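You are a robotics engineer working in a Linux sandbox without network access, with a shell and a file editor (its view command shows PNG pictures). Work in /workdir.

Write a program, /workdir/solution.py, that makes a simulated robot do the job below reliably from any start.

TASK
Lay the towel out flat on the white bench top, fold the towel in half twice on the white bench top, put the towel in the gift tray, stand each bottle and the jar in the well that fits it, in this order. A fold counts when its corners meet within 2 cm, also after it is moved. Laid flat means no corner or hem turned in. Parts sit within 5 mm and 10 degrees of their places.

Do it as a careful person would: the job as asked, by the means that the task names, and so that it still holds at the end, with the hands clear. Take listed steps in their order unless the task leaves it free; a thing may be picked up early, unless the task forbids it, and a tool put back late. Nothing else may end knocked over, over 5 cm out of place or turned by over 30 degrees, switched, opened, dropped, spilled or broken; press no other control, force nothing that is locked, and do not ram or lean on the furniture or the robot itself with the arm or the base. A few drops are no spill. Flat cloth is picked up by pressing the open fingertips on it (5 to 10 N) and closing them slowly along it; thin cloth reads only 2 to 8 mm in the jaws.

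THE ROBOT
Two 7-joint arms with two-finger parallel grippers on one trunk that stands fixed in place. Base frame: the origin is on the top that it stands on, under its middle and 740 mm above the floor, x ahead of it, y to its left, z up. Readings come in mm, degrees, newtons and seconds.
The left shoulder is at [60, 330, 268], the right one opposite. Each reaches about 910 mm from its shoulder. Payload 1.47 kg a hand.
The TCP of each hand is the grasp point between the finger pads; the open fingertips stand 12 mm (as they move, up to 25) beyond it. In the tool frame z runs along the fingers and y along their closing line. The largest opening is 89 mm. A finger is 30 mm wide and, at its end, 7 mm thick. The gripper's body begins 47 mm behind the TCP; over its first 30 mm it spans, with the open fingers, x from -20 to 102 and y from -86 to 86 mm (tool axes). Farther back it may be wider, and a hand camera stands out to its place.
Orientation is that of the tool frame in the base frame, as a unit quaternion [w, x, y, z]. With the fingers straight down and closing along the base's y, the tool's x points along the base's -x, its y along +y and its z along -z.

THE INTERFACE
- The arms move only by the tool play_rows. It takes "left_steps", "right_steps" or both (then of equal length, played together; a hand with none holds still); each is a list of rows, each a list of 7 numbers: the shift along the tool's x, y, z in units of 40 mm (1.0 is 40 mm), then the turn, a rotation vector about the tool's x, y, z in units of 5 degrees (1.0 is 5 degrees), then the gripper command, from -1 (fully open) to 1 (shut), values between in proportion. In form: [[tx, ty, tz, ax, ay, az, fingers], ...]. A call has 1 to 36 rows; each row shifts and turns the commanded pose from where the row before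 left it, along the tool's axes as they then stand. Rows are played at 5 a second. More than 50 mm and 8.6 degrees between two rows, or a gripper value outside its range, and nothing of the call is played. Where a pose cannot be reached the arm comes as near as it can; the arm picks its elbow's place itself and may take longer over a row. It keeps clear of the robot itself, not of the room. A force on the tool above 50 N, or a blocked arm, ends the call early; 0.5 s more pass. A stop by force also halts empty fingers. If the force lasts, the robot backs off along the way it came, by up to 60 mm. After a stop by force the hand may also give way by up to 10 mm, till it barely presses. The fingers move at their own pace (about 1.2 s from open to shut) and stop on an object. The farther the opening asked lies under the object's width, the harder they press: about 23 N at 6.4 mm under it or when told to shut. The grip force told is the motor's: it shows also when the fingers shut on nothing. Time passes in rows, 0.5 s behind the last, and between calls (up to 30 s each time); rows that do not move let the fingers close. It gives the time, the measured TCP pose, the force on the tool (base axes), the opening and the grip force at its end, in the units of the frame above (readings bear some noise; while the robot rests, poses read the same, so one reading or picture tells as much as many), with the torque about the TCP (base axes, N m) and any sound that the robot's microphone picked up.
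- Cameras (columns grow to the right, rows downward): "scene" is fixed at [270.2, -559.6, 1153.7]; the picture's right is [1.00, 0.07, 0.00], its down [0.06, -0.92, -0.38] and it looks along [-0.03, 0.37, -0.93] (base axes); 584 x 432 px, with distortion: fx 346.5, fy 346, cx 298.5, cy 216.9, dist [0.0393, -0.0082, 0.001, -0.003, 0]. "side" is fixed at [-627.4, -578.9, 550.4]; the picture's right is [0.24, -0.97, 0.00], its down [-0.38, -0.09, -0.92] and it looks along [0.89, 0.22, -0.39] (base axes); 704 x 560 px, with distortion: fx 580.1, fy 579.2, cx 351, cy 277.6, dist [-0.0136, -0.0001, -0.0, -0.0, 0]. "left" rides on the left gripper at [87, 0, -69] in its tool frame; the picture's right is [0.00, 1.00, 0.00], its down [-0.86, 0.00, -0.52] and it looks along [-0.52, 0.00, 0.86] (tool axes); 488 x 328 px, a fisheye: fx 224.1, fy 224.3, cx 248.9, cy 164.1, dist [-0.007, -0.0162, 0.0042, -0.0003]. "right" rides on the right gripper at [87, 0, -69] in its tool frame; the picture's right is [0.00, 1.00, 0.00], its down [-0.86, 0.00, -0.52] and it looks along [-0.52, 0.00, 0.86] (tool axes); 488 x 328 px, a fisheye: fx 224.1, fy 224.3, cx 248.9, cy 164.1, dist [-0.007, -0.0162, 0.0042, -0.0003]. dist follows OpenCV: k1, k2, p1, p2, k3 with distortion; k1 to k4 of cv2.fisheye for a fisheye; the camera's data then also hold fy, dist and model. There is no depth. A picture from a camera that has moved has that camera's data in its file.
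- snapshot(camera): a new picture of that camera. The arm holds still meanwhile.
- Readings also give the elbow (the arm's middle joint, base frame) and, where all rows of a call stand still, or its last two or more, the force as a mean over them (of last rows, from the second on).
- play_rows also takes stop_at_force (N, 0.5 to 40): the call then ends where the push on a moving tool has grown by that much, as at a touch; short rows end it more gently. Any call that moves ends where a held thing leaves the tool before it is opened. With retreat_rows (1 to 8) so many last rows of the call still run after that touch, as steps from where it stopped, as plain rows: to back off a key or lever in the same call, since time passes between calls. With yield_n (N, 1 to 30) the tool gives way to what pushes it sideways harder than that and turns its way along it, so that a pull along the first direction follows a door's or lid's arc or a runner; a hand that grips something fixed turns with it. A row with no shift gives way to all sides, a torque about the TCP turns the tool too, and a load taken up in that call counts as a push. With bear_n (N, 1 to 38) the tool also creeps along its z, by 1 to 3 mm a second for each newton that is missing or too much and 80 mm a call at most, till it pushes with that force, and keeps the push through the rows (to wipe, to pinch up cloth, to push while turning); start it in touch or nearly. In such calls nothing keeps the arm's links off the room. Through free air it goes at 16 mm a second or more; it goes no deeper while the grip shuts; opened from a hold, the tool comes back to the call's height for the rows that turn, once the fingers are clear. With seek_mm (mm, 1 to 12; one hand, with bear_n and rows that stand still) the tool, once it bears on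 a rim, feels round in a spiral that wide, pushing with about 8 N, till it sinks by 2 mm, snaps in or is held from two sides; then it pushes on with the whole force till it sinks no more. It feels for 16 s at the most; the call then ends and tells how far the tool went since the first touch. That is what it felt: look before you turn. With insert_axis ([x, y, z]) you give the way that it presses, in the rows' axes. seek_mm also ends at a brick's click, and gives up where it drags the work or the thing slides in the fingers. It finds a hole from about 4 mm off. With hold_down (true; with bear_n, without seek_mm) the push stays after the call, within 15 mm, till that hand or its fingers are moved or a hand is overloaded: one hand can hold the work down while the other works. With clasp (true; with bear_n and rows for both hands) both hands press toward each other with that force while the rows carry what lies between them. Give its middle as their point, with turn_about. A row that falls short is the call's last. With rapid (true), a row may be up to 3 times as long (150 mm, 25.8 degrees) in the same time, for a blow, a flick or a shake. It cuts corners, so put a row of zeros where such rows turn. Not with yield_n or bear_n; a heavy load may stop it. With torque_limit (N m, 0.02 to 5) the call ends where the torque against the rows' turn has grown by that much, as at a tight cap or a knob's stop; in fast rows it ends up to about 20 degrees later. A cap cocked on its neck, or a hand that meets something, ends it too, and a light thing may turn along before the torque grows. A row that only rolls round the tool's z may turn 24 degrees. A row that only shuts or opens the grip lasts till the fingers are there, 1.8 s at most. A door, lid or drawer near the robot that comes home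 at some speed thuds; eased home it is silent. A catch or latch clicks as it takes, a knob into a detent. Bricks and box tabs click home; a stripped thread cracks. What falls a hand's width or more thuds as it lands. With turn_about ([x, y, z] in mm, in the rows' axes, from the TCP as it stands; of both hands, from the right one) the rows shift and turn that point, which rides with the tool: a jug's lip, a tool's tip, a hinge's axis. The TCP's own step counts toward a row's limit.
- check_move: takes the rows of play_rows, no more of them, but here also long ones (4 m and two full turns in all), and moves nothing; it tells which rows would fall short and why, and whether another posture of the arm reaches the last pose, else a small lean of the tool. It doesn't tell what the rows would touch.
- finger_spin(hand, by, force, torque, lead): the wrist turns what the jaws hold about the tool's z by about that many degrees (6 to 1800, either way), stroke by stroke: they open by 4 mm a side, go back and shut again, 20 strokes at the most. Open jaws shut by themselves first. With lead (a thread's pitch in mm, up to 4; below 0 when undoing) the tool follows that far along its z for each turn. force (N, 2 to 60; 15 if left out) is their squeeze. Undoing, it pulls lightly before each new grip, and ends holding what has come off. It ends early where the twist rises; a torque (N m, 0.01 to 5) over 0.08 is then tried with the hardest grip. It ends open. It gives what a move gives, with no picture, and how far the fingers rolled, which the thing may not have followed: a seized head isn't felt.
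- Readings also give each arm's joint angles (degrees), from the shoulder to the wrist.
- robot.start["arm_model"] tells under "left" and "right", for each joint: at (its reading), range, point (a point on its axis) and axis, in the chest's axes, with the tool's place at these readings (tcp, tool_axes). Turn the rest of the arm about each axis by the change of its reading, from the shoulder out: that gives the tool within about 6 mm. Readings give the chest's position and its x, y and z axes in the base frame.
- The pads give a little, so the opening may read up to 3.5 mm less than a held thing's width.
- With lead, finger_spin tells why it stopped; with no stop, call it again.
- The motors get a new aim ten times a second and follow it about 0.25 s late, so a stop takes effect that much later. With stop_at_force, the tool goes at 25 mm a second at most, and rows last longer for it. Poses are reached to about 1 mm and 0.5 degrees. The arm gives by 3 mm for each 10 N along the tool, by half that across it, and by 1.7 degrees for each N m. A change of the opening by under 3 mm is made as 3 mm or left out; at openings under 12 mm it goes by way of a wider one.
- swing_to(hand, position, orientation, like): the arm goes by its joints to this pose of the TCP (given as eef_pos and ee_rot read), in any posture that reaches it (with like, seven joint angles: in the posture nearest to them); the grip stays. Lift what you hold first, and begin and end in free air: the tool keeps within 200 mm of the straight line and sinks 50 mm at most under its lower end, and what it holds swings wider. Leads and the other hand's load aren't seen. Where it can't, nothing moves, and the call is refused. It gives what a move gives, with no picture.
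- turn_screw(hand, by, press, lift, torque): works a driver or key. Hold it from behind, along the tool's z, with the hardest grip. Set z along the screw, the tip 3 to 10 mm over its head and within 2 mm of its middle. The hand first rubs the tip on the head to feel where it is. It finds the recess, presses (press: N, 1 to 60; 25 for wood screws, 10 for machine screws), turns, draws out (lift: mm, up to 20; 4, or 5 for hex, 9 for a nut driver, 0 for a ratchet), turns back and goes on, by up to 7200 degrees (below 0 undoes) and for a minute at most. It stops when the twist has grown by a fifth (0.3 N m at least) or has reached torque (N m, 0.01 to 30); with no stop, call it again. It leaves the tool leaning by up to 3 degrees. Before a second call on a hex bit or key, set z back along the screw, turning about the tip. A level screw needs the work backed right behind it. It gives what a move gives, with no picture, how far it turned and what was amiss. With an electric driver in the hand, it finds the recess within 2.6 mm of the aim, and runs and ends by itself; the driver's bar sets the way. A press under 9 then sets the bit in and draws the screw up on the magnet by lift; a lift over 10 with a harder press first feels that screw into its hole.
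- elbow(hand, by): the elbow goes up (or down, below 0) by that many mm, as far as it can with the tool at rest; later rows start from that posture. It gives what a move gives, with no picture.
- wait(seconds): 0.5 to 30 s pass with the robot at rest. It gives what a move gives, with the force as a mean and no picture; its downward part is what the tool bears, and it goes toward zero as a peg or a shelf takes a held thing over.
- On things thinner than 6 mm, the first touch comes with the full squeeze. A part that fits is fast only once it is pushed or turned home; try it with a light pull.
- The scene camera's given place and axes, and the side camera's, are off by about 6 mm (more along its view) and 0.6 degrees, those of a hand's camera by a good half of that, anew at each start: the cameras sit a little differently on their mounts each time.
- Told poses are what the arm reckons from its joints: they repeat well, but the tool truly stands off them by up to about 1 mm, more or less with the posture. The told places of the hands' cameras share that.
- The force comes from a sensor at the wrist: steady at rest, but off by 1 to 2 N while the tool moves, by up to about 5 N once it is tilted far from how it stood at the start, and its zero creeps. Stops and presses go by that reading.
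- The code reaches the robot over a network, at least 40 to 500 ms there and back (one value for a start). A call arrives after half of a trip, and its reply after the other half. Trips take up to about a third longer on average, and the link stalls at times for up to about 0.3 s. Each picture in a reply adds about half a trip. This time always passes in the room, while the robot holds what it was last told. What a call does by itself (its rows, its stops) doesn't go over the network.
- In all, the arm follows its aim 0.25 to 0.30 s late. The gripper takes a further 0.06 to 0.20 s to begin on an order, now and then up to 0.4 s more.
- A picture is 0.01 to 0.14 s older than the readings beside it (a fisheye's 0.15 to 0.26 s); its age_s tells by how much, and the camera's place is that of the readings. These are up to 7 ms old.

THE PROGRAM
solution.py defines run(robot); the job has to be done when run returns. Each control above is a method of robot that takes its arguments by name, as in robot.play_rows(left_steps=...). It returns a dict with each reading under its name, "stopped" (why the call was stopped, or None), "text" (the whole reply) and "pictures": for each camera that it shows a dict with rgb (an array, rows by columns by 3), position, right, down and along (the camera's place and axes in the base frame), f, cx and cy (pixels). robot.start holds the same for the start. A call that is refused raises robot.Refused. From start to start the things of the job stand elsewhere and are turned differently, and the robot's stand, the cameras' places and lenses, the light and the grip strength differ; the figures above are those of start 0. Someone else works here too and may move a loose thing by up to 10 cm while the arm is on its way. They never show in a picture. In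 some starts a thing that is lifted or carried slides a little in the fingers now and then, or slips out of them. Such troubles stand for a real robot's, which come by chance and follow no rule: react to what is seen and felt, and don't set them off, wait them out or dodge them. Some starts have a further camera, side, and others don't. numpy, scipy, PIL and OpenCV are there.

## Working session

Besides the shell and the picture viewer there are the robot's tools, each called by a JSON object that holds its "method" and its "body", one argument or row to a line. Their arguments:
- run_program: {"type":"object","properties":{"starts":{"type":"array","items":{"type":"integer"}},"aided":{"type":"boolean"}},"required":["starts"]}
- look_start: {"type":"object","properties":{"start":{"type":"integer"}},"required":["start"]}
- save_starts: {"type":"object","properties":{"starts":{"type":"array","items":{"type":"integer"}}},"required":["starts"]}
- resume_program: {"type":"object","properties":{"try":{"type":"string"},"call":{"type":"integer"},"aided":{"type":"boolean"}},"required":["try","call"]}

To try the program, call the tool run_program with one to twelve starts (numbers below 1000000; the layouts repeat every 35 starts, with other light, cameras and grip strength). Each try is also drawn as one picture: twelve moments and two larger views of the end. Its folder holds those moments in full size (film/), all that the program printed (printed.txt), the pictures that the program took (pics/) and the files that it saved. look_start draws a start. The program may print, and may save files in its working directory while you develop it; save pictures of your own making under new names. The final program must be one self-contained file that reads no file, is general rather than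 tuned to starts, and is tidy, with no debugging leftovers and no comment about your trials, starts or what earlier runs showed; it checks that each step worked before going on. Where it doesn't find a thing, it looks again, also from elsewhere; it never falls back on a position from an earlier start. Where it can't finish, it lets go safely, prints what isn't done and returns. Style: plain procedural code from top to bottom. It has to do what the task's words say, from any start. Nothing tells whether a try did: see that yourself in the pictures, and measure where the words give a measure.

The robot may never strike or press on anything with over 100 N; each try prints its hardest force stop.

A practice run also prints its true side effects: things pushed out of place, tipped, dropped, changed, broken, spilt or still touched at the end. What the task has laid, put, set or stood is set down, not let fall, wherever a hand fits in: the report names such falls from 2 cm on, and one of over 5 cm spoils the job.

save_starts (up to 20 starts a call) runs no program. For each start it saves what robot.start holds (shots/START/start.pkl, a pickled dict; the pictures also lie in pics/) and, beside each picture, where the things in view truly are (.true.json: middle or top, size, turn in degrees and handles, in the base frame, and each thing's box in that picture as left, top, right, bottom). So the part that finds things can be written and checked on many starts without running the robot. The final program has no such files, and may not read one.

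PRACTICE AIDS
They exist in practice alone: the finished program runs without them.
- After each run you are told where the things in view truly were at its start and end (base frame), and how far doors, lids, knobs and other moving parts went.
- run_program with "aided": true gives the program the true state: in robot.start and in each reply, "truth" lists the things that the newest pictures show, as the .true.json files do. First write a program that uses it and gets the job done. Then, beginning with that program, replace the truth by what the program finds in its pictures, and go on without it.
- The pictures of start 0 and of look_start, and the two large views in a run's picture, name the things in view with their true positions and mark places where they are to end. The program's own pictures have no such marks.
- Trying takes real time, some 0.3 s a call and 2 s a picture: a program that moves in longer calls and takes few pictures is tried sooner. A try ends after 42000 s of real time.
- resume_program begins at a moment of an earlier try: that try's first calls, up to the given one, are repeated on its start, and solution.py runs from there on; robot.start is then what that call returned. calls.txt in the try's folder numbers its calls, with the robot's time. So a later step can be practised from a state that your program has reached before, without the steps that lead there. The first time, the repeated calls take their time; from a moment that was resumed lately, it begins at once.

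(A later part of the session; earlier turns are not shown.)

```bash
cd /workdir; cat src/p7_packet.py; echo ------; cat dev/e38.py; echo -----; cat dev/hooks.py; echo ----; cat dev/e34.py; cat dev/res.sh dev/var.sh dev/mk.sh
```

```text
# ---------------------------------------------------------------- the second fold

def jaws_at(along, across, z, tilt, gap=8.0, finger=0):
    """The right hand's pose with its fingers tilted toward the tray's left and their tip at a point in the tray's frame.

    The tip is the middle between the fingertips, or with finger -1 the lower fingertip.
    """
    tray, lean = known["tray"], np.radians(tilt)
    length = np.sqrt(55 ** 2 - (gap / 2 - 8.5) ** 2) - 29.7
    across = across - length * np.sin(lean) - finger * gap / 2 * np.cos(lean)
    return pose(to_base(tray, along, across), z + length * np.cos(lean) - finger * gap / 2 * np.sin(lean), tray[2], 0, tilt)


def press_and_slide(start, end, force=4):
    """Rest the right hand's open fingertips on the cloth and slide it, turning it too, from one frame to another."""
    grip = pose(start, 130, unwound("right", start, start[2]))
    travel({"right": grip}, {"right": 80}, 150)
    go({"right": [at_height(grip, 60)]})
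    move({"right": [at_height(grip, 15)]}, step=10, stop_at_force=2)
    play({"right": np.tile(pose_of("right"), (3, 1))}, bear_n=force)
    goal = pose_of("right") + [*(end[:2] - start[:2]), 0, wrap(end[2] - start[2]), 0, 0]
    move({"right": [goal, goal]}, step=8, bear_n=force)
    go({"right": [at_height(pose_of("right"), 70), at_height(pose_of("right"), 150)]}, step=25)


def end_on_rim(along):
    """Slide the strip until its end stands out just enough from the rim. Returns the end's outline there, or None."""
    for _ in range(5):
        outline = look_from_right(to_base(known["tray"], along + 30, RIM_INSIDE - 10), 320, TRAY_HEIGHT + 6)
        end = outline[outline[:, 1] < RIM_INSIDE + 10]
        if len(end) < 100:
            return None
        along = (end[:, 0].min() + end[:, 0].max()) / 2
        excess = RIM_INSIDE - np.median(end[abs(end[:, 0] - along) < 20, 1]) - OVERHANG
        if excess < 4:
            return end if excess > -9 else None
        press_and_slide(*(np.array([*to_base(known["tray"], along, 240 + shift), known["tray"][2] + 90])
                          for shift in (0, 0.7 * excess + 1)))
    return None


def take_end(along):
    """Bring one finger under the strip's end, lift it a little and close the other on it. True if both layers are held."""
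    def lower_tip(beyond_rim, z, gap=40.0):
        return jaws_at(along, RIM_INSIDE + beyond_rim, z, 52, gap, -1)

    travel({"right": lower_tip(-70, 140)}, {"right": 40})
    go({"right": [lower_tip(-50, 45)]}, step=30)
    go({"right": [lower_tip(-35, 13), lower_tip(-35, 13)]}, step=12)
    go({"right": [lower_tip(*tip) for tip in ((-8, 13), (-3, 20), (-3, 31), (1, 34))]}, step=8)
    gaps = np.concatenate([np.linspace(40, 0, 7), np.zeros(2)])
    play({"right": np.array([lower_tip(1, 34, max(gap, 8)) for gap in gaps[:-1]])}, {"right": gaps[1:]})
    if gap_of("right") > 3.4:
        return True
    open_over_lower_finger(["right"], 30)
    go({"right": [lower_tip(-50, 40), lower_tip(-70, 140)]}, step=20)
    return False


def landing_way(along, across, tilt):
    """The way down that lays the strip's held end at a point in the tray's frame, and the way out from under it."""
    down = [jaws_at(along, across - back, z, -lean) for back, z, lean in
            ((190, 205, 0), (100, 125, 10), (45, 70, tilt), (15, 38, tilt), (0, 24, tilt))]
    out = [drawn_back(down[-1], 20, -2), drawn_back(down[-1], 45, -2)]
    return down, out + [jaws_at(along, across, 130, 0)]


def plan_landing(along, far_end):
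    """How near to the tray the strip's far end has to be drawn for the hand to reach it, and the hand's tilt there."""
    options = [(across, tilt) for across in np.arange(far_end, 345, -15) for tilt in (40, 30, 20)]
    return max(options, key=lambda option: 20 * min(way_margin({"right": sum(landing_way(along, *option), [])}), 12)
               + option[0] + 6 * option[1])


def fold_second(along):
    """Turn the strip's right end over onto its left end. Returns the packet's rough middle, or None if that failed."""
    for _ in range(3):
        end = end_on_rim(along)
        if end is None:
            return None
        along = (end[:, 0].min() + end[:, 0].max()) / 2
        if take_end(along):
            break
    else:
        return None
    corner = end[end.sum(1).argmin()] - [along, RIM_INSIDE + 1]
    far_end, tilt = plan_landing(along, RIM_INSIDE + TOWEL_LONG - 30)
    lift = [jaws_at(along, RIM_INSIDE + 15, 70, 25), jaws_at(along, min(RIM_INSIDE + 50, far_end - 300), 125, 5)]
    go({"right": lift + [jaws_at(along, far_end - back, 205, 0) for back in (315, 264, 230, 230)]}, step=25)
    towel = towel_in(picture("right"), to_base(known["tray"], along, far_end - 60), 200, 6.0)
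    if towel is None or not holding(["right"]):
        return put_down(["right"])
    outline = np.column_stack(to_frame(known["tray"], towel["outline"]))
    outline = outline[outline[:, 1] > outline[:, 1].max() - 40]
    tip = outline[(outline @ [-1, 1]).argmax()] + corner * [-1, 1] + [0, LEAD]
    down, out = landing_way(*tip, tilt)
    go({"right": down[:2]}, step=25)
    go({"right": down[2:]}, step=15)
    open_over_lower_finger(["right"], 20)
    go({"right": out[:2]}, step=12)
    go({"right": out[2:]}, step=30)
    return to_base(known["tray"], tip[0], tip[1] - TOWEL_LONG / 4)


# ---------------------------------------------------------------- putting the towel in the tray

LEAD = 7.0              # by how much the upper half is laid beyond the lower, to make up for the bend
GATHER_INSET = 42.0     # how far from the hems the packet is gathered
GATHER_GAP = 80.0


def look_at_packet(point, toward, z):
    """The frame, length and width of the twice folded towel near a point, or None if it is not a neat packet.

    The frame points to the end that lies in the direction toward.
    """
    for _ in range(3):
        pic = look_down(point, 330, [toward + turn for turn in (90, -90)], ["right"])[1]
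        towel = towel_in(pic, point, 330, z)
        if towel is None or towel["whole"] and np.linalg.norm(towel["centre"] - point) < 40:
            break
        point = towel["centre"]
    if towel is None:
        return None
    angle = toward + wrap(2 * (long_axis(towel["outline"]) - toward)) / 2
    centre, sides, _ = cv2.minAreaRect(towel["outline"].astype(np.float32))
    length, width = max(sides), min(sides)
    neat = abs(length - TOWEL_LONG / 2) < 12 and abs(width - TOWEL_SHORT / 2 - 5) < 13 and towel["area"] > 0.85 * length * width
    return (np.array([*centre, angle]), length, width) if neat else None


def gather(grip):
    """Press the open fingertips on several layers of cloth and close them slowly. True if all layers are held."""
    travel({"right": at_height(grip, 130)}, {"right": GATHER_GAP}, 130)
    go({"right": [at_height(grip, 60)]})
    move({"right": [grip]}, step=10)
    openings = np.concatenate([np.full(4, GATHER_GAP), np.linspace(GATHER_GAP, 0, 14), np.zeros(2)])
    play({"right": np.tile(pose_of("right"), (len(openings), 1))}, {"right": openings}, bear_n=7)
    return gap_of("right") > 14


def smooth_out():
    """Spread the fingers again, pressing lightly, which flattens what they gathered, and lift them."""
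    openings = np.concatenate([np.zeros(3), np.linspace(gap_of("right"), GATHER_GAP - 4, 12), np.full(2, GATHER_GAP - 4)])
    play({"right": np.tile(pose_of("right"), (len(openings), 1))}, {"right": openings}, bear_n=5)
    go({"right": [at_height(pose_of("right"), 150)]}, step=20)


def carry_packet(frame, length):
    """Take the packet near its hems and draw it out in the tray, hems toward the wells. True if it was held to the end."""
    point = to_base(frame, length / 2 - GATHER_INSET, 0)
    if not gather(pose(point, 36, unwound("right", point, frame[2]))):
        smooth_out()
        return False
    held, hang = pose_of("right"), length - GATHER_INSET - 5
    back = np.array([*direction(frame[2] + 180), 0, 0, 0, 0])
    go({"right": [at_height(held + 5 * back, held[2] + 40), at_height(held + 50 * back, held[2] + hang + 20)]}, step=25)
    tray, last = known["tray"], BAY_ALONG + length / 2 - GATHER_INSET - 6
    way = [pose(to_base(tray, last - short, -2), held[2] + z, tray[2]) for short, z in
           ((hang - 20, hang + 20), (hang - 40, hang - 30), (hang / 2, hang / 2 - 5), (15, 25), (0, 10))]
    go({"right": way_between("right", pose_of("right"), way[0], 0) + way[:1] * 2}, step=30)
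    go({"right": way[1:]}, step=20)
    kept = gap_of("right") > 10
    smooth_out()
    return kept


def centre_packet():
    """Slide the packet to the middle of its bay. True if it lies there, neatly folded."""
    for _ in range(4):
        goal = np.array([*to_base(known["tray"], BAY_ALONG, 0), known["tray"][2]])
        packet = look_at_packet(goal[:2], goal[2], 20.0)
        if packet is None:
            return False
        if np.linalg.norm(packet[0][:2] - goal[:2]) < 3 and abs(wrap(packet[0][2] - goal[2])) < 4:
            break
        press_and_slide(packet[0], goal)
    return True
------
def slide_through(start,frames,force=4):
    grip = pose(start, 130, unwound("right", frames[len(frames)//2], frames[len(frames)//2][2])+start[2]-frames[len(frames)//2][2])
    travel({"right": grip}, {"right": 80}, 150)
    go({"right": [at_height(grip, 65)]})
    move({"right": [at_height(grip, 15)]}, step=10, stop_at_force=2)
    play({"right": np.tile(pose_of("right"), (3, 1))}, bear_n=force); log(' press',brief('right'),tcorners()); p=pose_of('right')
    for end in frames:
        goal = p + [*(end[:2] - start[:2]), 0, end[2] - start[2], 0, 0]; goal[2]=pose_of('right')[2]
        move({"right": [goal, goal]}, step=8, bear_n=force); log('   ',tcorners(),tspread()); shot('side','h')
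    go({"right": [at_height(pose_of("right"), 70), at_height(pose_of("right"), 150)]}, step=25)
def carry(inset,points,turn,frame=None,length=218.5,gap=80):
    global GATHER_GAP
    GATHER_GAP=gap; tray=known['tray']
    frame=np.array([*to_base(tray,-34.2,300.),89.3]) if frame is None else frame
    log('carry',inset,points)
    point = to_base(frame, -length / 2 + inset, 0)
    gather(pose(point, 36, unwound("right", point, frame[2]-180))); log(' shut',tcorners())
    held=pose_of('right')
    rows=[pose(to_base(tray,*p[:2]),held[2]+p[2],held[3]) for p in points]
    for part in rows[:-1],rows[-1:]:
        go({'right':list(part)},step=15); log('  ',f1(to_frame(tray,pose_of('right'))),tcorners(),tspread())
    smooth_out(); log(' END',tcorners(),tspread()); shot('side','h')
    c=points[-1][1]-inset+length/2; F=lambda a,c,t: np.array([*to_base(tray,a,c),tray[2]+t])
    base=-90 if turn>0 else 90
    slide_through(F(-32,c,base),[F(-32,c,base+turn*0.5),F(-32,0,base+turn*1.04)])
    look_at_packet(to_base(tray,BAY_ALONG,0),tray[2],20.); log(tcorners())
def stroke(back,inside,length,tip):
    tray=known['tray']; c=np.array(tcorners()); c=c[np.argsort(c[:,2])]; a,c=c[3,0]-back,c[3,1]-inside
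    P=lambda a,z: pose(to_base(tray,a,c),z+25,tray[2])
    go({'right':[at_height(pose_of('right'),max(75,pose_of('right')[2])),P(a,50)]},{'right':0}); go({'right':[P(a,36)]+[P(a,tip)]*2},step=8); f=force_on('right')
    go({'right':[P(a+length,tip)]*2+[P(a+length,50)]},step=6); log(' stroke',back,inside,length,tip,f1(f),tcorners(),tspread())
def views(a,c,which=((0,0,170),(50,0,160))):
    tray=known['tray']
    for da,dc,h in which:
        p=view_pose('right',to_base(tray,a+da,c+dc),h,tray[2]+90)
        travel({'right':p},{'right':WIDEST},100); shot('right','corner')
-----
# ---- practice-only logging
import pickle, builtins, time as _time
np.set_printoptions(suppress=True,linewidth=220,precision=1)
LOG=open('log.txt','w'); OBS=[]; JL=open('joints.txt','w')
def log(*a): builtins.print(*a,file=LOG,flush=True)
def truth(name,r=None):
    for t in (r or known['last']).get('truth',[]):
        if t['name']==name: return t
def brief(h): return '%s %s gap %.1f/%.0fN F%s'%(h[0],np.round(pose_of(h)[:4]).astype(int).tolist(),gap_of(h),known['reading'][h+'_finger_force'],np.round(force_on(h)).astype(int).tolist())
def now(): return '[c%d %.0fs]'%(known.get('calls',0),known['reading']['time'])
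class Counted:
    def __init__(s,r): s.r=r; s.start=r.start; s.Refused=r.Refused
    def __getattr__(s,n):
        f=getattr(s.r,n)
        def g(**k):
            known['calls']=known.get('calls',0)+1; out=f(**k); known['last']=out
            if 'right_joint angles' in out: builtins.print(known['calls'],n[:5],'%.0fs'%out['time'],*[(h[0],np.int32(out[h+'_eef_pos']).tolist(),np.int32(out[h+'_joint angles']).tolist()) for h in HANDS],file=JL,flush=True)
            if out.get('stopped') and 'as much as was asked' not in out['stopped']: log('   STOP',now(),out['stopped'][:150])
            if 'short' in out['text'] and n!='check_move': log('   SHORT',now(),[l for l in out['text'].split('\n') if 'short' in l][0][:200])
            return out
        return g
def record(cam,name,tag,**more):
    OBS.append(dict(cam=cam,truth=truth('towel'),all=known['last'].get('truth'),tag=tag,name=name,call=known.get('calls',0),poses={h:pose_of(h) for h in HANDS},**more))
    with open('obs.pkl','ab') as f: pickle.dump(OBS[-1],f)
def tw():
    t=truth('towel'); return t and (np.int32(t['own_corners']).tolist(),t['lies_open'],t['top_z'])
def wrap_fn(name,after):
    if name not in globals(): return
    f=globals()[name]
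    def g(*a,**k):
        out=f(*a,**k); after(out,*a,**k); return out
    globals()[name]=g
def _look(out,*a,**k):
    record(out['picture'],'hand','top',centre=out['centre'])
    log(now(),'#%d look'%(len(OBS)-1),'area %.2f'%(out['area']/TOWEL_LONG/TOWEL_SHORT),out['whole'],tw())
wrap_fn('look_at_towel',_look)
def _pinch(out,grips,*a,**k):
    log(now(),' pinch',out,*[brief(h) for h in grips])
    with open('grips.pkl','ab') as f: pickle.dump((len(OBS)-1,grips),f)
wrap_fn('pinch',_pinch)
wrap_fn('pull_taut',lambda out,*a,**k: log(now(),' span %.0f'%out,*[brief(h) for h in HANDS]))
def _lg(hands,*a,**k):
    log(now(),' let_go',*[brief(h) for h in hands]); return _let_go(hands,*a,**k)
_let_go=let_go; let_go=_lg
def shot(c,tag):
    cam=picture(c); record(cam,c,tag); log(now(),'#%d'%(len(OBS)-1),tag,tw()); return cam
def begin_aided(robot):
    robot=Counted(robot); r=robot.start
    known.update(robot=robot,reading=r,last=r,gap={h:(r[h+'_finger_gap'] if r[h+'_finger_gap']>15 else 0) for h in HANDS},places={},mount={})
    b=truth('white bench top'); known['bench']=np.array([*b['top'][:2],b['yaw']+90])
    known['tray']=np.array([*to_base(known['bench'],40,-350),b['yaw']+90])
def begin_plain(robot):
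    robot=Counted(robot); r=robot.start
    known.update(robot=robot,reading=r,last=r,gap={h:(r[h+'_finger_gap'] if r[h+'_finger_gap']>15 else 0) for h in HANDS},places={},mount={},standing={})
TN={"shampoo bottle":'small shampoo bottle',"conditioner bottle":'round conditioner bottle',"jar":'small mask jar'}
def tpos(name):
    t=truth(TN.get(name,name)); return t and (t['centre'],t['yaw'],t['tilt'])
def f1(v): return None if v is None else np.round(np.asarray(v,float),1).tolist()
wrap_fn('look_at_tray',lambda out,*a,**k: log(now(),'tray',f1(known['tray']),tpos('gift tray')))
wrap_fn('calibrate_right_camera',lambda out,*a,**k: log(now(),'mount',np.round(known['mount']['right'],2).tolist(),f1(out[:,:2])))
wrap_fn('look_at_container',lambda out,name,*a,**k: log(now(),'look',name,f1(out),tpos(name)))
wrap_fn('take_container',lambda out,name,*a,**k: log(now(),'take',name,out and (f1(out[0]),out[1],f1(out[2])),brief('right')))
wrap_fn('look_at_well',lambda out,name,*a,**k: log(now(),'well',name,f1(out),f1(well_of(name)),tpos(name)))
wrap_fn('reachable',lambda out,*a,**k: out or log(now(),'NOT reachable',known['last']['text'][:300].replace('\n',' ')))
_set_fingers=set_fingers
def set_fingers(gaps,rows=3):
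    if known.get('verbose'): log(now(),'  fingers',*[brief(h) for h in gaps],'z %.1f'%pose_of('right')[2])
    return _set_fingers(gaps,rows)
def guarded(f):
    try: f()
    except Exception:
        import traceback; log(now(),traceback.format_exc()[-900:])
def tcorners():
    t=truth('towel')
    if not t: return None
    c=np.array(t['own_corners']); al,ac=to_frame(known['tray'],c); return np.round(np.column_stack([al,ac,c[:,2]])).astype(int).tolist()
def tspread():
    t=truth('towel')
    if not t: return None
    c=np.array(t['own_corners'])[:,:2]; return round(np.linalg.norm(c[:,None]-c,axis=-1).max())
def _even(out,o):
    if len(o):
        w=[np.ptp(o[abs(o[:,1]-s)<3,0]) for s in o[:,1].max()-np.arange(20,300,20) if (abs(o[:,1]-s)<3).any()]
        log(now(),'strip',out,'len %.0f w %.0f..%.0f'%(np.ptp(o[:,1]),min(w),max(w)),tcorners())
wrap_fn('strip_is_even',_even)
wrap_fn('look_from_right',lambda out,point,*a: record(lastpic(),'hand','top',centre=np.array(point)))
wrap_fn('plan_first_fold',lambda out,*a: log(now(),'plan1',out and (f1(out[0]['frame']),f1(list(out[0]['yaws'].values())),out[0]['splay'],f1(to_frame(known['tray'],out[1]['right'][-1]))),tcorners()))
wrap_fn('end_on_rim',lambda out,*a: log(now(),'end',None if out is None else f1(out[out.sum(1).argmin()]),f1(known['tray']),tcorners()))
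wrap_fn('press_and_slide',lambda out,a,b,*r: log(now(),' slide',f1(b-a),tcorners()))
wrap_fn('take_end',lambda out,*a: log(now(),'take_end',out,brief('right'),tcorners()))
wrap_fn('plan_landing',lambda out,*a: log(now(),'landing',f1(out)))
wrap_fn('fold_second',lambda out,*a: log(now(),'FOLD2',tcorners(),tspread()))
wrap_fn('gather',lambda out,*a: log(now(),'gather',out,brief('right'),tspread()))
wrap_fn('carry_packet',lambda out,*a: log(now(),'CARRY',out,tcorners(),tspread()))
def _packet(out,point,toward,z):
    pic=lastpic(); record(pic,'hand','top',centre=np.array(point)); t=towel_in(pic,point,330,z); tt=truth('towel')
    if t: r=cv2.minAreaRect(t['outline'].astype(np.float32)); log(now(),'packet',out is not None,f1(to_frame(known['tray'],np.array(r[0]))),f1(sorted(r[1])),'fill %.2f'%(t['area']/np.prod(r[1])),out and f1(out[0][2]),'true',tt and f1(to_frame(known['tray'],np.array(tt['centre']))),tspread())
wrap_fn('look_at_packet',_packet)
def lastpic(): return remounted(known['last']['pictures']['right'],known['mount']['right'])
wrap_fn('survey',lambda out: open('known.txt','w').write(repr(dict(tray=known['tray'].tolist(),bench=known['bench'].tolist(),mount=known['mount']['right'].tolist(),wells={k:[float(x) for x in v] for k,v in known['wells'].items()}))))
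wrap_fn('tray_unmoved',lambda out,pic: out or log(now(),'TRAY MOVED?'))
def restore(robot,K):
    begin_plain(robot); known.update(tray=np.array(K['tray']),bench=np.array(K['bench']),mount={'right':np.array(K['mount'])},wells=K['wells']); open('known.txt','w').write(repr(K))
----
def job():
    survey()
    along=fold_first(*lay_flat())
    if along is None: return
    p=fold_second(along)
    if p is None: return
    pk=look_at_packet(p,known['tray'][2]+90,15.)
    if pk and carry_packet(*pk[:2]): log('CENTRE',centre_packet(),tcorners(),tspread())
def run(robot):
    begin_plain(robot); guarded(job)
#!/bin/bash
# res.sh rundir 'python statements' [extra dev files]
cd /workdir; r=$1; s=$2; shift 2
{ echo "def job():"; echo "$s" | sed 's/^/    /'; echo "def run(robot):"; echo "    restore(robot,$(cat runs/$r/known.txt)); guarded(job)"; } > /tmp/var.py
dev/mk.sh src/p*.py dev/hooks.py dev/f0.py "$@" /tmp/var.py
#!/bin/bash
# var.sh file "args"
cd /workdir; sed "s/VARIANT/$2/" $1 > /tmp/var.py; dev/mk.sh src/p*.py dev/hooks.py dev/f0.py /tmp/var.py
#!/bin/bash
cd /workdir; python3 - "$@" <<'P'
import sys,ast
s='\n\n\n'.join(open(f).read().strip('\n') for f in sys.argv[1:])+'\n'
ast.parse(s); open('solution.py','w').write(s)
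P
```

```bash
cd /workdir; cat src/p2_vision.py src/p3_towel_vision.py src/p4_things.py
```

```text
# ---------------------------------------------------------------- pictures

def camera_axes(pic):
    return np.column_stack([pic["right"], pic["down"], pic["along"]])


def remounted(pic, offset):
    """A picture whose camera is shifted and turned by an offset, given along and about its own axes."""
    axes = camera_axes(pic)
    right, down, along = (axes @ Rotation.from_rotvec(offset[3:], degrees=True).as_matrix()).T
    return {**pic, "position": pic["position"] + axes @ offset[:3], "right": right, "down": down, "along": along}


def picture(camera):
    pic = known["robot"].snapshot(camera=camera)["pictures"][camera]
    return remounted(pic, known["mount"].get(camera, np.zeros(6)))


def project(pic, points):
    d = np.asarray(points, float) - pic["position"]
    x, y, z, k = d @ pic["right"], d @ pic["down"], d @ pic["along"], pic["dist"]
    if pic["model"] == "fisheye":
        r = np.hypot(x, y) + 1e-9
        theta = np.arctan2(r, z)
        t2 = np.minimum(theta, 1.5) ** 2
        scale = theta * (1 + t2 * (k[0] + t2 * (k[1] + t2 * (k[2] + t2 * k[3])))) / r
        u, v = x * scale, y * scale
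    else:
        x, y = (np.clip(c / np.maximum(z, 1e-3), -1.4, 1.4) for c in (x, y))
        r2 = x * x + y * y
        scale = 1 + r2 * (k[0] + r2 * (k[1] + r2 * k[4]))
        u = x * scale + 2 * k[2] * x * y + k[3] * (r2 + 2 * x * x)
        v = y * scale + k[2] * (r2 + 2 * y * y) + 2 * k[3] * x * y
    return np.stack([u * pic["f"] + pic["cx"], v * pic["fy"] + pic["cy"]], -1)


def sample(pic, image, points, z):
    """The values that an image of this camera shows at points (rows by columns by 2) of a level plane."""
    uv = project(pic, np.concatenate([points, np.full(points.shape[:-1] + (1,), z)], -1)).astype(np.float32)
    return cv2.remap(image, uv[..., 0], uv[..., 1], cv2.INTER_LINEAR)


def grid(centre, half, mm):
    ticks = np.arange(-half, half + mm / 2, mm)
    return np.stack(np.meshgrid(centre[0] + ticks, centre[1] + ticks), -1)


def unhidden(pic):
    """1 where a picture shows the room, 0 on a fisheye's dark rim and on the hand's own open fingers."""
    v, u = np.indices(pic["rgb"].shape[:2])
    seen = (u > 1) & (v > 1) & (u < u.max() - 1) & (v < v.max() - 1)
    if pic["model"] == "fisheye":
        x, y = (u - pic["cx"]) / pic["f"], (v - pic["cy"]) / pic["f"]
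        seen &= (np.hypot(x, y) < 1.0) & ((y < 0.09) | ((abs(x) < 0.25) & (y < 0.48)))
    return seen.astype(np.float32)


def balanced(pic):
    """The picture's colours, scaled so that the white bench reads 1."""
    rgb = pic["rgb"].astype(np.float32)
    pixels = rgb[unhidden(pic) > 0][::5]
    pale = pixels[np.ptp(pixels, axis=1) < 0.25 * pixels.max(1)]
    light = pale.sum(1)
    return rgb / np.median(pale[light >= np.percentile(light, 50)], axis=0)


def view_pose(hand, point, height, yaw):
    """The pose that holds the camera over a point, with that point in the middle of the picture's free part."""
    p = pose(point, height, unwound(hand, point, yaw), 15)
    p[:3] -= tool_axes(p[3:]) @ CAMERA_ON_TOOL
    return p


def look_down(point, height, yaws, hands=HANDS):
    """Take a picture from above a point, with the hand and the yaw that get there best. Returns hand and picture."""
    options = []
    for hand, yaw, back in itertools.product(hands, yaws, (0, 50, 100, 150)):
        over = point + back * unit(np.array([380.0, 0.0]) - point)
        goal = view_pose(hand, over, height, yaw)
        margin = min(reach_margin(hand, goal), room_margin(hand, goal))
        now = pose_of(hand)
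        effort = np.linalg.norm(goal[:2] - now[:2]) / 5 + abs(goal[3] - now[3])
        options.append((20 * min(margin, 10) - 4 * back - effort, hand, goal))
    _, hand, goal = max(options, key=lambda option: option[0])
    travel({hand: goal}, {hand: WIDEST})
    return hand, picture(hand)


# ---------------------------------------------------------------- seeing the towel

def resampled(contour):
    """A closed contour with one point a millimetre, running counter-clockwise."""
    if cv2.contourArea(contour.astype(np.float32), True) < 0:
        contour = contour[::-1]
    closed = np.vstack([contour, contour[:1]])
    run = np.concatenate([[0], np.cumsum(np.linalg.norm(np.diff(closed, axis=0), axis=1))])
    at = np.arange(0, run[-1], 1.0)
    return np.column_stack([np.interp(at, run, closed[:, 0]), np.interp(at, run, closed[:, 1])])


def towel_in(pic, centre, half=380, z=3.0, mm=1.0):
    """The towel's outline on a level plane, or None where the picture does not show it."""
    points = grid(centre, half, mm)
    top = sample(pic, balanced(pic), points, z)
    seen = sample(pic, unhidden(pic), points, z) > 0.99
    red, green, blue = np.moveaxis(cv2.GaussianBlur(top, (0, 0), 1.0), -1, 0)
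    pink = (red + blue) / 2 - green
    sure = (pink > 0.2 * (red + green + blue + 0.2) / 3) & (red > blue) & (blue > 0.9 * green) & seen
    count, labels, stats, _ = cv2.connectedComponentsWithStats(sure.astype(np.uint8))
    if count < 2 or stats[1:, cv2.CC_STAT_AREA].max() * mm * mm < 3000:
        return None
    sure = (labels == 1 + stats[1:, cv2.CC_STAT_AREA].argmax()).astype(np.uint8)
    inner = cv2.erode(sure, np.ones((7, 7), np.uint8)).astype(np.float32)
    weight = cv2.GaussianBlur(inner, (0, 0), 6)
    level = cv2.GaussianBlur(pink * inner, (0, 0), 6) / np.maximum(weight, 1e-4)
    mask = ((pink > level / 2) & (weight > 0.003) & seen | (inner > 0)).astype(np.uint8)
    contour = max(cv2.findContours(mask, cv2.RETR_EXTERNAL, cv2.CHAIN_APPROX_NONE)[0], key=cv2.contourArea)[:, 0]
    open_view = cv2.erode(seen.astype(np.uint8), np.ones((7, 7), np.uint8), borderValue=0)
    outline = resampled(points[0, 0] + mm * contour.astype(float))
    return {"outline": outline, "area": cv2.contourArea(outline.astype(np.float32)), "picture": pic,
            "centre": points[mask > 0].mean(0), "whole": open_view[contour[:, 1], contour[:, 0]].all()}


def fitted_line(points):
    middle = points.mean(0)
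    way = np.linalg.svd(points - middle, full_matrices=False)[2][0]
    return middle, way * np.sign(way @ (points[-1] - points[0]))


def crossing(line_a, line_b):
    (p, u), (q, v) = line_a, line_b
    return p + u * np.linalg.lstsq(np.column_stack([u, -v]), q - p, rcond=None)[0][0]


def straight_run(outline, start, sense):
    """How far the outline runs straight on from a corner, and its direction there."""
    length = 20
    for longer in range(30, min(len(outline) // 2, 520), 10):
        points = outline[(start + sense * np.arange(5, longer)) % len(outline)]
        middle, way = fitted_line(points)
        if abs((points - middle) @ [-way[1], way[0]]).max() > 1.5 + 0.015 * longer:
            break
        length = longer
    return length, fitted_line(outline[(start + sense * np.arange(5, min(length, 50))) % len(outline)]), \
        outline[(start + sense * length) % len(outline)]


def shadow_beside(pic, grey, tip, way, outward, length):
    """How much darker the bench is just outside an edge than farther off: a crease throws a shadow, a hem hardly."""
    along = tip + np.arange(8, min(length, 50), 3)[:, None] * way
    profile = np.median(sample(pic, grey, along[:, None] + np.arange(5, 24, 2)[:, None] * outward, 0.0), axis=0)
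    return max(0.0, 1 - profile[:2].mean() / max(profile[3:].max(), 1e-3))


def corners_of(towel):
    """The outline's pointed places, each with how much it looks like one of the towel's own corners (0 to 1)."""
    outline, pic = towel["outline"], towel["picture"]
    grey = balanced(pic)[..., 1].copy()
    ahead, behind = np.roll(outline, -16, 0) - outline, outline - np.roll(outline, 16, 0)
    bend = wrap(np.degrees(np.arctan2(ahead[:, 1], ahead[:, 0]) - np.arctan2(behind[:, 1], behind[:, 0])))
    peaks = (bend > 35) & (bend >= np.max([np.roll(bend, k) for k in range(-14, 15)], axis=0))
    corners = []
    for i in np.nonzero(peaks)[0]:
        runs = [straight_run(outline, i, sense) for sense in (1, -1)]
        ways = [line[1] for _, line, _ in runs]
        angle = wrap(heading(ways[1]) - heading(ways[0]))
        if not 0 < angle < 150:
            continue
        tip = crossing(runs[0][1], runs[1][1])
        blunt = np.linalg.norm(outline - tip, axis=1).min()
        if blunt > 7:
            tip = outline[i]
        shadow = max(shadow_beside(pic, grey, tip, way, direction(heading(way) - 90 * sense), run[0])
                     for way, run, sense in zip(ways, runs, (1, -1)))
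        shortest = min(run[0] for run in runs)
        likeness = np.exp(-((angle - 90) / 22) ** 2 - (max(shadow - 0.1, 0) / 0.08) ** 2 - (max(blunt - 3, 0) / 4) ** 2) \
            * min(1.0, 0.4 + shortest / 80)
        corners.append({"tip": tip, "inward": heading(ways[0] + ways[1]), "angle": angle, "shadow": shadow,
                        "likeness": likeness, "edges": [(run[0], unit(run[2] - tip)) for run in runs]})
    return corners


def long_axis(outline):
    (_, _), (width, height), angle = cv2.minAreaRect(outline.astype(np.float32))
    return angle if width > height else angle + 90


def search_towel():
    """A rough outline of the towel, from the fixed camera or else from the hands'."""
    middle = known["bench"][:2]
    towel = towel_in(picture("scene"), middle, 760, mm=2.0)
    if towel is None:
        travel({})
        towel = towel_in(picture("scene"), middle, 760, mm=2.0)
    for y in (0, 300, -300):
        if towel is None:
            towel = towel_in(look_down(np.array([350.0, y]), 520, (0,))[1], middle, 760, mm=2.0)
    if towel is None:
        raise Trouble("the towel is not to be seen")
    return towel


def look_at_towel(centre=None, axis=90.0, height=490):
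    """The towel's whole outline, seen from right above it."""
    towel = None
    for _ in range(4):
        if centre is None:
            rough = search_towel()
            centre, axis = rough["centre"], long_axis(rough["outline"])
        hand, pic = look_down(centre, height, (axis + 90, axis - 90))
        towel = towel_in(pic, centre)
        if towel is not None and towel["whole"]:
            break
        centre, axis = (None, axis) if towel is None else (towel["centre"], long_axis(towel["outline"]))
        height += 25
    if towel is None:
        raise Trouble("the towel is not to be seen")
    return {**towel, "hand": hand}


# ---------------------------------------------------------------- seeing the tray and the containers

def tint(pic, colour):
    """For each pixel, how much it has of a colour: 0 for none, about 1 for the full colour."""
    red, green, blue = np.moveaxis(balanced(pic), -1, 0)
    amount = {"wood": 6 * np.minimum(red - green, green - blue), "teal": 4.5 * (np.minimum(green, blue) - red),
              "purple": 6 * np.minimum(blue - red, 3 * (red - green))}[colour]
    return np.maximum(amount, 0) * unhidden(pic)


def spot(plane, points, shape, angles, band):
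    """Where the values at a grid of points are most higher inside a shape than round it: contrast and frame."""
    mm = points[0, 1, 0] - points[0, 0, 0]
    offsets = grid([0, 0], mm * np.ceil((np.hypot(*shape[:2]) / 2 + band) / mm), mm)
    best = (-np.inf, None)
    for angle in angles:
        beyond = [abs(c) - side / 2 + shape[2] for c, side in zip(to_frame([0, 0, angle], offsets), shape)]
        distance = np.hypot(*np.maximum(beyond, 0)) + np.minimum(np.maximum(*beyond), 0) - shape[2]
        inside, outside = (abs(distance - sense * band / 2) < band / 2 for sense in (-1, 1))
        response = cv2.filter2D(plane, -1, inside / inside.sum() - outside / outside.sum())
        peak = np.unravel_index(response.argmax(), response.shape)
        best = max(best, (response[peak], np.array([*points[peak], angle])), key=lambda entry: entry[0])
    return best


def fit_rim(pic, image, shape, frame, top, foot, reaches):
    """Fit a shape to the rim where an image falls off outward. Returns its frame, the share that fits and its growth.

    The rim is seen at the height top, except where the shape's side faces the camera: there it is seen at foot.
    """
    ways = direction(np.arange(2.5, 360, 5)).T
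    rim = resampled(np.sign(ways) * (np.array(shape[:2]) / 2 - shape[2]) + shape[2] * ways)
    slope = np.roll(rim, -1, 0) - np.roll(rim, 1, 0)
    outward = np.degrees(np.arctan2(-slope[:, 0], slope[:, 1]))
    frame, growth = np.array(frame, float), 0.0
    for reach in reaches:
        normals, spokes = direction(outward + frame[2]).T, to_base([0, 0, frame[2]], *rim.T)
        points = frame[:2] + spokes + growth * normals
        z = np.where(((pic["position"][:2] - points) * normals).sum(1) > 0, foot, top)[:, None, None]
        ticks = np.arange(-reach - 2, reach + 2.1, 0.25)
        lines = points[:, None] + ticks[:, None] * normals[:, None]
        fall = -np.gradient(cv2.GaussianBlur(sample(pic, image, lines, z), (0, 0), 3, sigmaY=1), axis=1)[:, 8:-8]
        offsets = ticks[8:-8][fall.argmax(1)]
        usable = (fall.max(1) > 0.006) & (sample(pic, unhidden(pic), lines, z).min(1) > 0.99)
        lever = np.radians(spokes[:, 0] * normals[:, 1] - spokes[:, 1] * normals[:, 0])
        effect = np.column_stack([normals, lever, np.ones(len(rim))])
        weights = usable * 1.0
        for width in (4, 2, 1, 0.7, 0.7):
            change = np.linalg.solve((effect.T * weights) @ effect + 0.02 * np.eye(4), (effect.T * weights) @ offsets)
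            weights = usable / (1 + ((offsets - effect @ change) / width) ** 2) ** 2
        frame, growth = frame + change[:3], growth + change[3]
    return frame, (weights > 0.1).mean(), growth


def tray_in(pic, near, half):
    """The tray's frame, pointing away from the robot, as a picture shows it, or None."""
    wood, points = tint(pic, "wood"), grid(near, half, 5)
    plane = sample(pic, np.minimum(2 * wood, 1), points, TRAY_HEIGHT)
    contrast, frame = spot(plane, points, TRAY_SHAPE, range(-90, 90, 3), 20)
    if contrast < 0.4:
        return None
    if pic["model"] != "fisheye":
        return frame
    frame, share, growth = fit_rim(pic, wood, TRAY_SHAPE, frame, TRAY_HEIGHT, 0, (10, 3))
    return frame if share > 0.4 and abs(growth) < 6 else None


def tray_unmoved(pic):
    frame, share, _ = fit_rim(pic, tint(pic, "wood"), TRAY_SHAPE, known["tray"], TRAY_HEIGHT, 0, (10, 3))
    along, across = to_frame(known["tray"], frame)
    return share > 0.3 and abs(along) < 6 and abs(across) < 2.5 and abs(frame[2] - known["tray"][2]) < 1.5


def well_in(pic, name):
    """The frame of the well that fits a container, as a picture shows it, or None."""
    dark = -2 * balanced(pic)[..., 0]
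    points = grid(to_base(known["tray"], WELLS_ALONG, 0), 105, 0.75)
    shape = np.add(CONTAINERS[name]["body"], [WELL_PLAY, WELL_PLAY, WELL_PLAY / 2])
    frame = spot(sample(pic, dark, points, TRAY_HEIGHT), points, shape, [known["tray"][2] + 90], 2.0)[1]
    frame, share, growth = fit_rim(pic, dark, shape, frame, TRAY_HEIGHT, TRAY_HEIGHT, (2.5, 1.5))
    return np.array([*frame[:2], known["tray"][2] + 90]) if share > 0.7 and abs(growth) < 1.8 else None


def cap_in(pic, name, near, half, floor=0.0):
    """The frame of a container that stands on the bench, or at the height floor, as a picture shows its cap, or None."""
    kind, points = CONTAINERS[name], grid(near, half, 2)
    colour, top = tint(pic, kind["colour"]), floor + kind["height"]
    along, across = to_frame(known["bench"], points)
    plane = sample(pic, np.minimum(2 * colour, 1), points, top - kind["skirt"] / 2)
    plane *= (abs(along) < BENCH_SIZE[0] / 2 + 30) & (abs(across) < BENCH_SIZE[1] / 2 + 30)
    contrast, frame = spot(plane, points, kind["cap"], [0] if is_round(name) else range(0, 180, 15), 10)
    if contrast < 0.4:
        return None
    if pic["model"] != "fisheye":
        return frame
    frame, share, growth = fit_rim(pic, colour, kind["cap"], frame, top, top - kind["skirt"], (6, 3, 2))
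    return frame if share > 0.6 and abs(growth) < 2.5 else None


def is_round(name):
    return CONTAINERS[name]["body"][0] == CONTAINERS[name]["body"][1]


def look_at_tray():
    """Measure the tray from above, after finding it again if it is not where it was."""
    for attempt in range(4):
        pic = look_down(to_base(known["tray"], 20, 0), 340, known["tray"][2] + np.array([90, -90]), ["right"])[1]
        frame = tray_in(pic, known["tray"][:2], 330)
        if frame is not None:
            known["tray"] = frame
            return pic
        travel({})
        known["tray"] = search_tray()
    raise Trouble("the tray is not to be seen")


def search_tray():
    """The tray's rough frame, from the fixed camera or else from the right hand's."""
    frame = tray_in(picture("scene"), (400, -300), 700)
    for turn in (0, 40, -40):
        if frame is None:
            point = SHOULDER["right"][:2] + 300 * direction(turn)
            travel({"right": view_pose("right", point, 480, turn)}, height=300)
            frame = tray_in(picture("right"), point, 500)
        if frame is None:
            frame = tray_in(picture("scene"), (400, -300), 700)
    if frame is None:
        raise Trouble("the tray is not to be seen")
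    return frame


def calibrate_right_camera():
    """Find how the right camera sits on its mount: the offset with which all views put the wells at the same places.

    Returns these places.
    """
    def places(offset):
        found = []
        for pic, wells in views:
            true = remounted(pic, offset)
            rays = (wells - pic["position"]) @ camera_axes(pic) @ camera_axes(true).T
            found.append(true["position"] + rays * (TRAY_HEIGHT - true["position"][2]) / rays[:, 2:])
        return np.array(found)

    def disagreement(offset):
        spread = places(offset) - places(offset).mean(0)
        return np.concatenate([spread.ravel() / 0.3, offset / ([3.5] * 3 + [0.4] * 3)])

    for _ in range(3):
        views = []
        for along, height, turn in (0, 380, 90), (-140, 235, 90), (0, 235, 90), (0, 235, 0), (0, 235, -90), (-140, 235, -90):
            point = to_base(known["tray"], WELLS_ALONG + along, 0)
            pic = look_down(point, height, [known["tray"][2] + turn], ["right"])[1]
            wells = [well_in(pic, name) for name in CONTAINERS]
            if all(well is not None for well in wells):
                views.append((pic, np.array([[*well[:2], TRAY_HEIGHT] for well in wells])))
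        fit = least_squares(disagreement, np.zeros(6)) if len(views) > 3 else None
        if fit and abs(fit.fun).max() < 6:
            known["mount"]["right"] = fit.x
            return places(fit.x).mean(0)
        look_at_tray()
    raise Trouble("the wells are not to be seen")


def survey():
    """Find the tray, its wells and the bench on which it stands square."""
    known["tray"] = search_tray()
    known["bench"] = np.array([*to_base(known["tray"], *BENCH_FROM_TRAY), known["tray"][2]])
    look_at_tray()
    wells = calibrate_right_camera()
    look_at_tray()
    known["wells"] = {name: to_frame(known["tray"], well) for name, well in zip(CONTAINERS, wells)}
```

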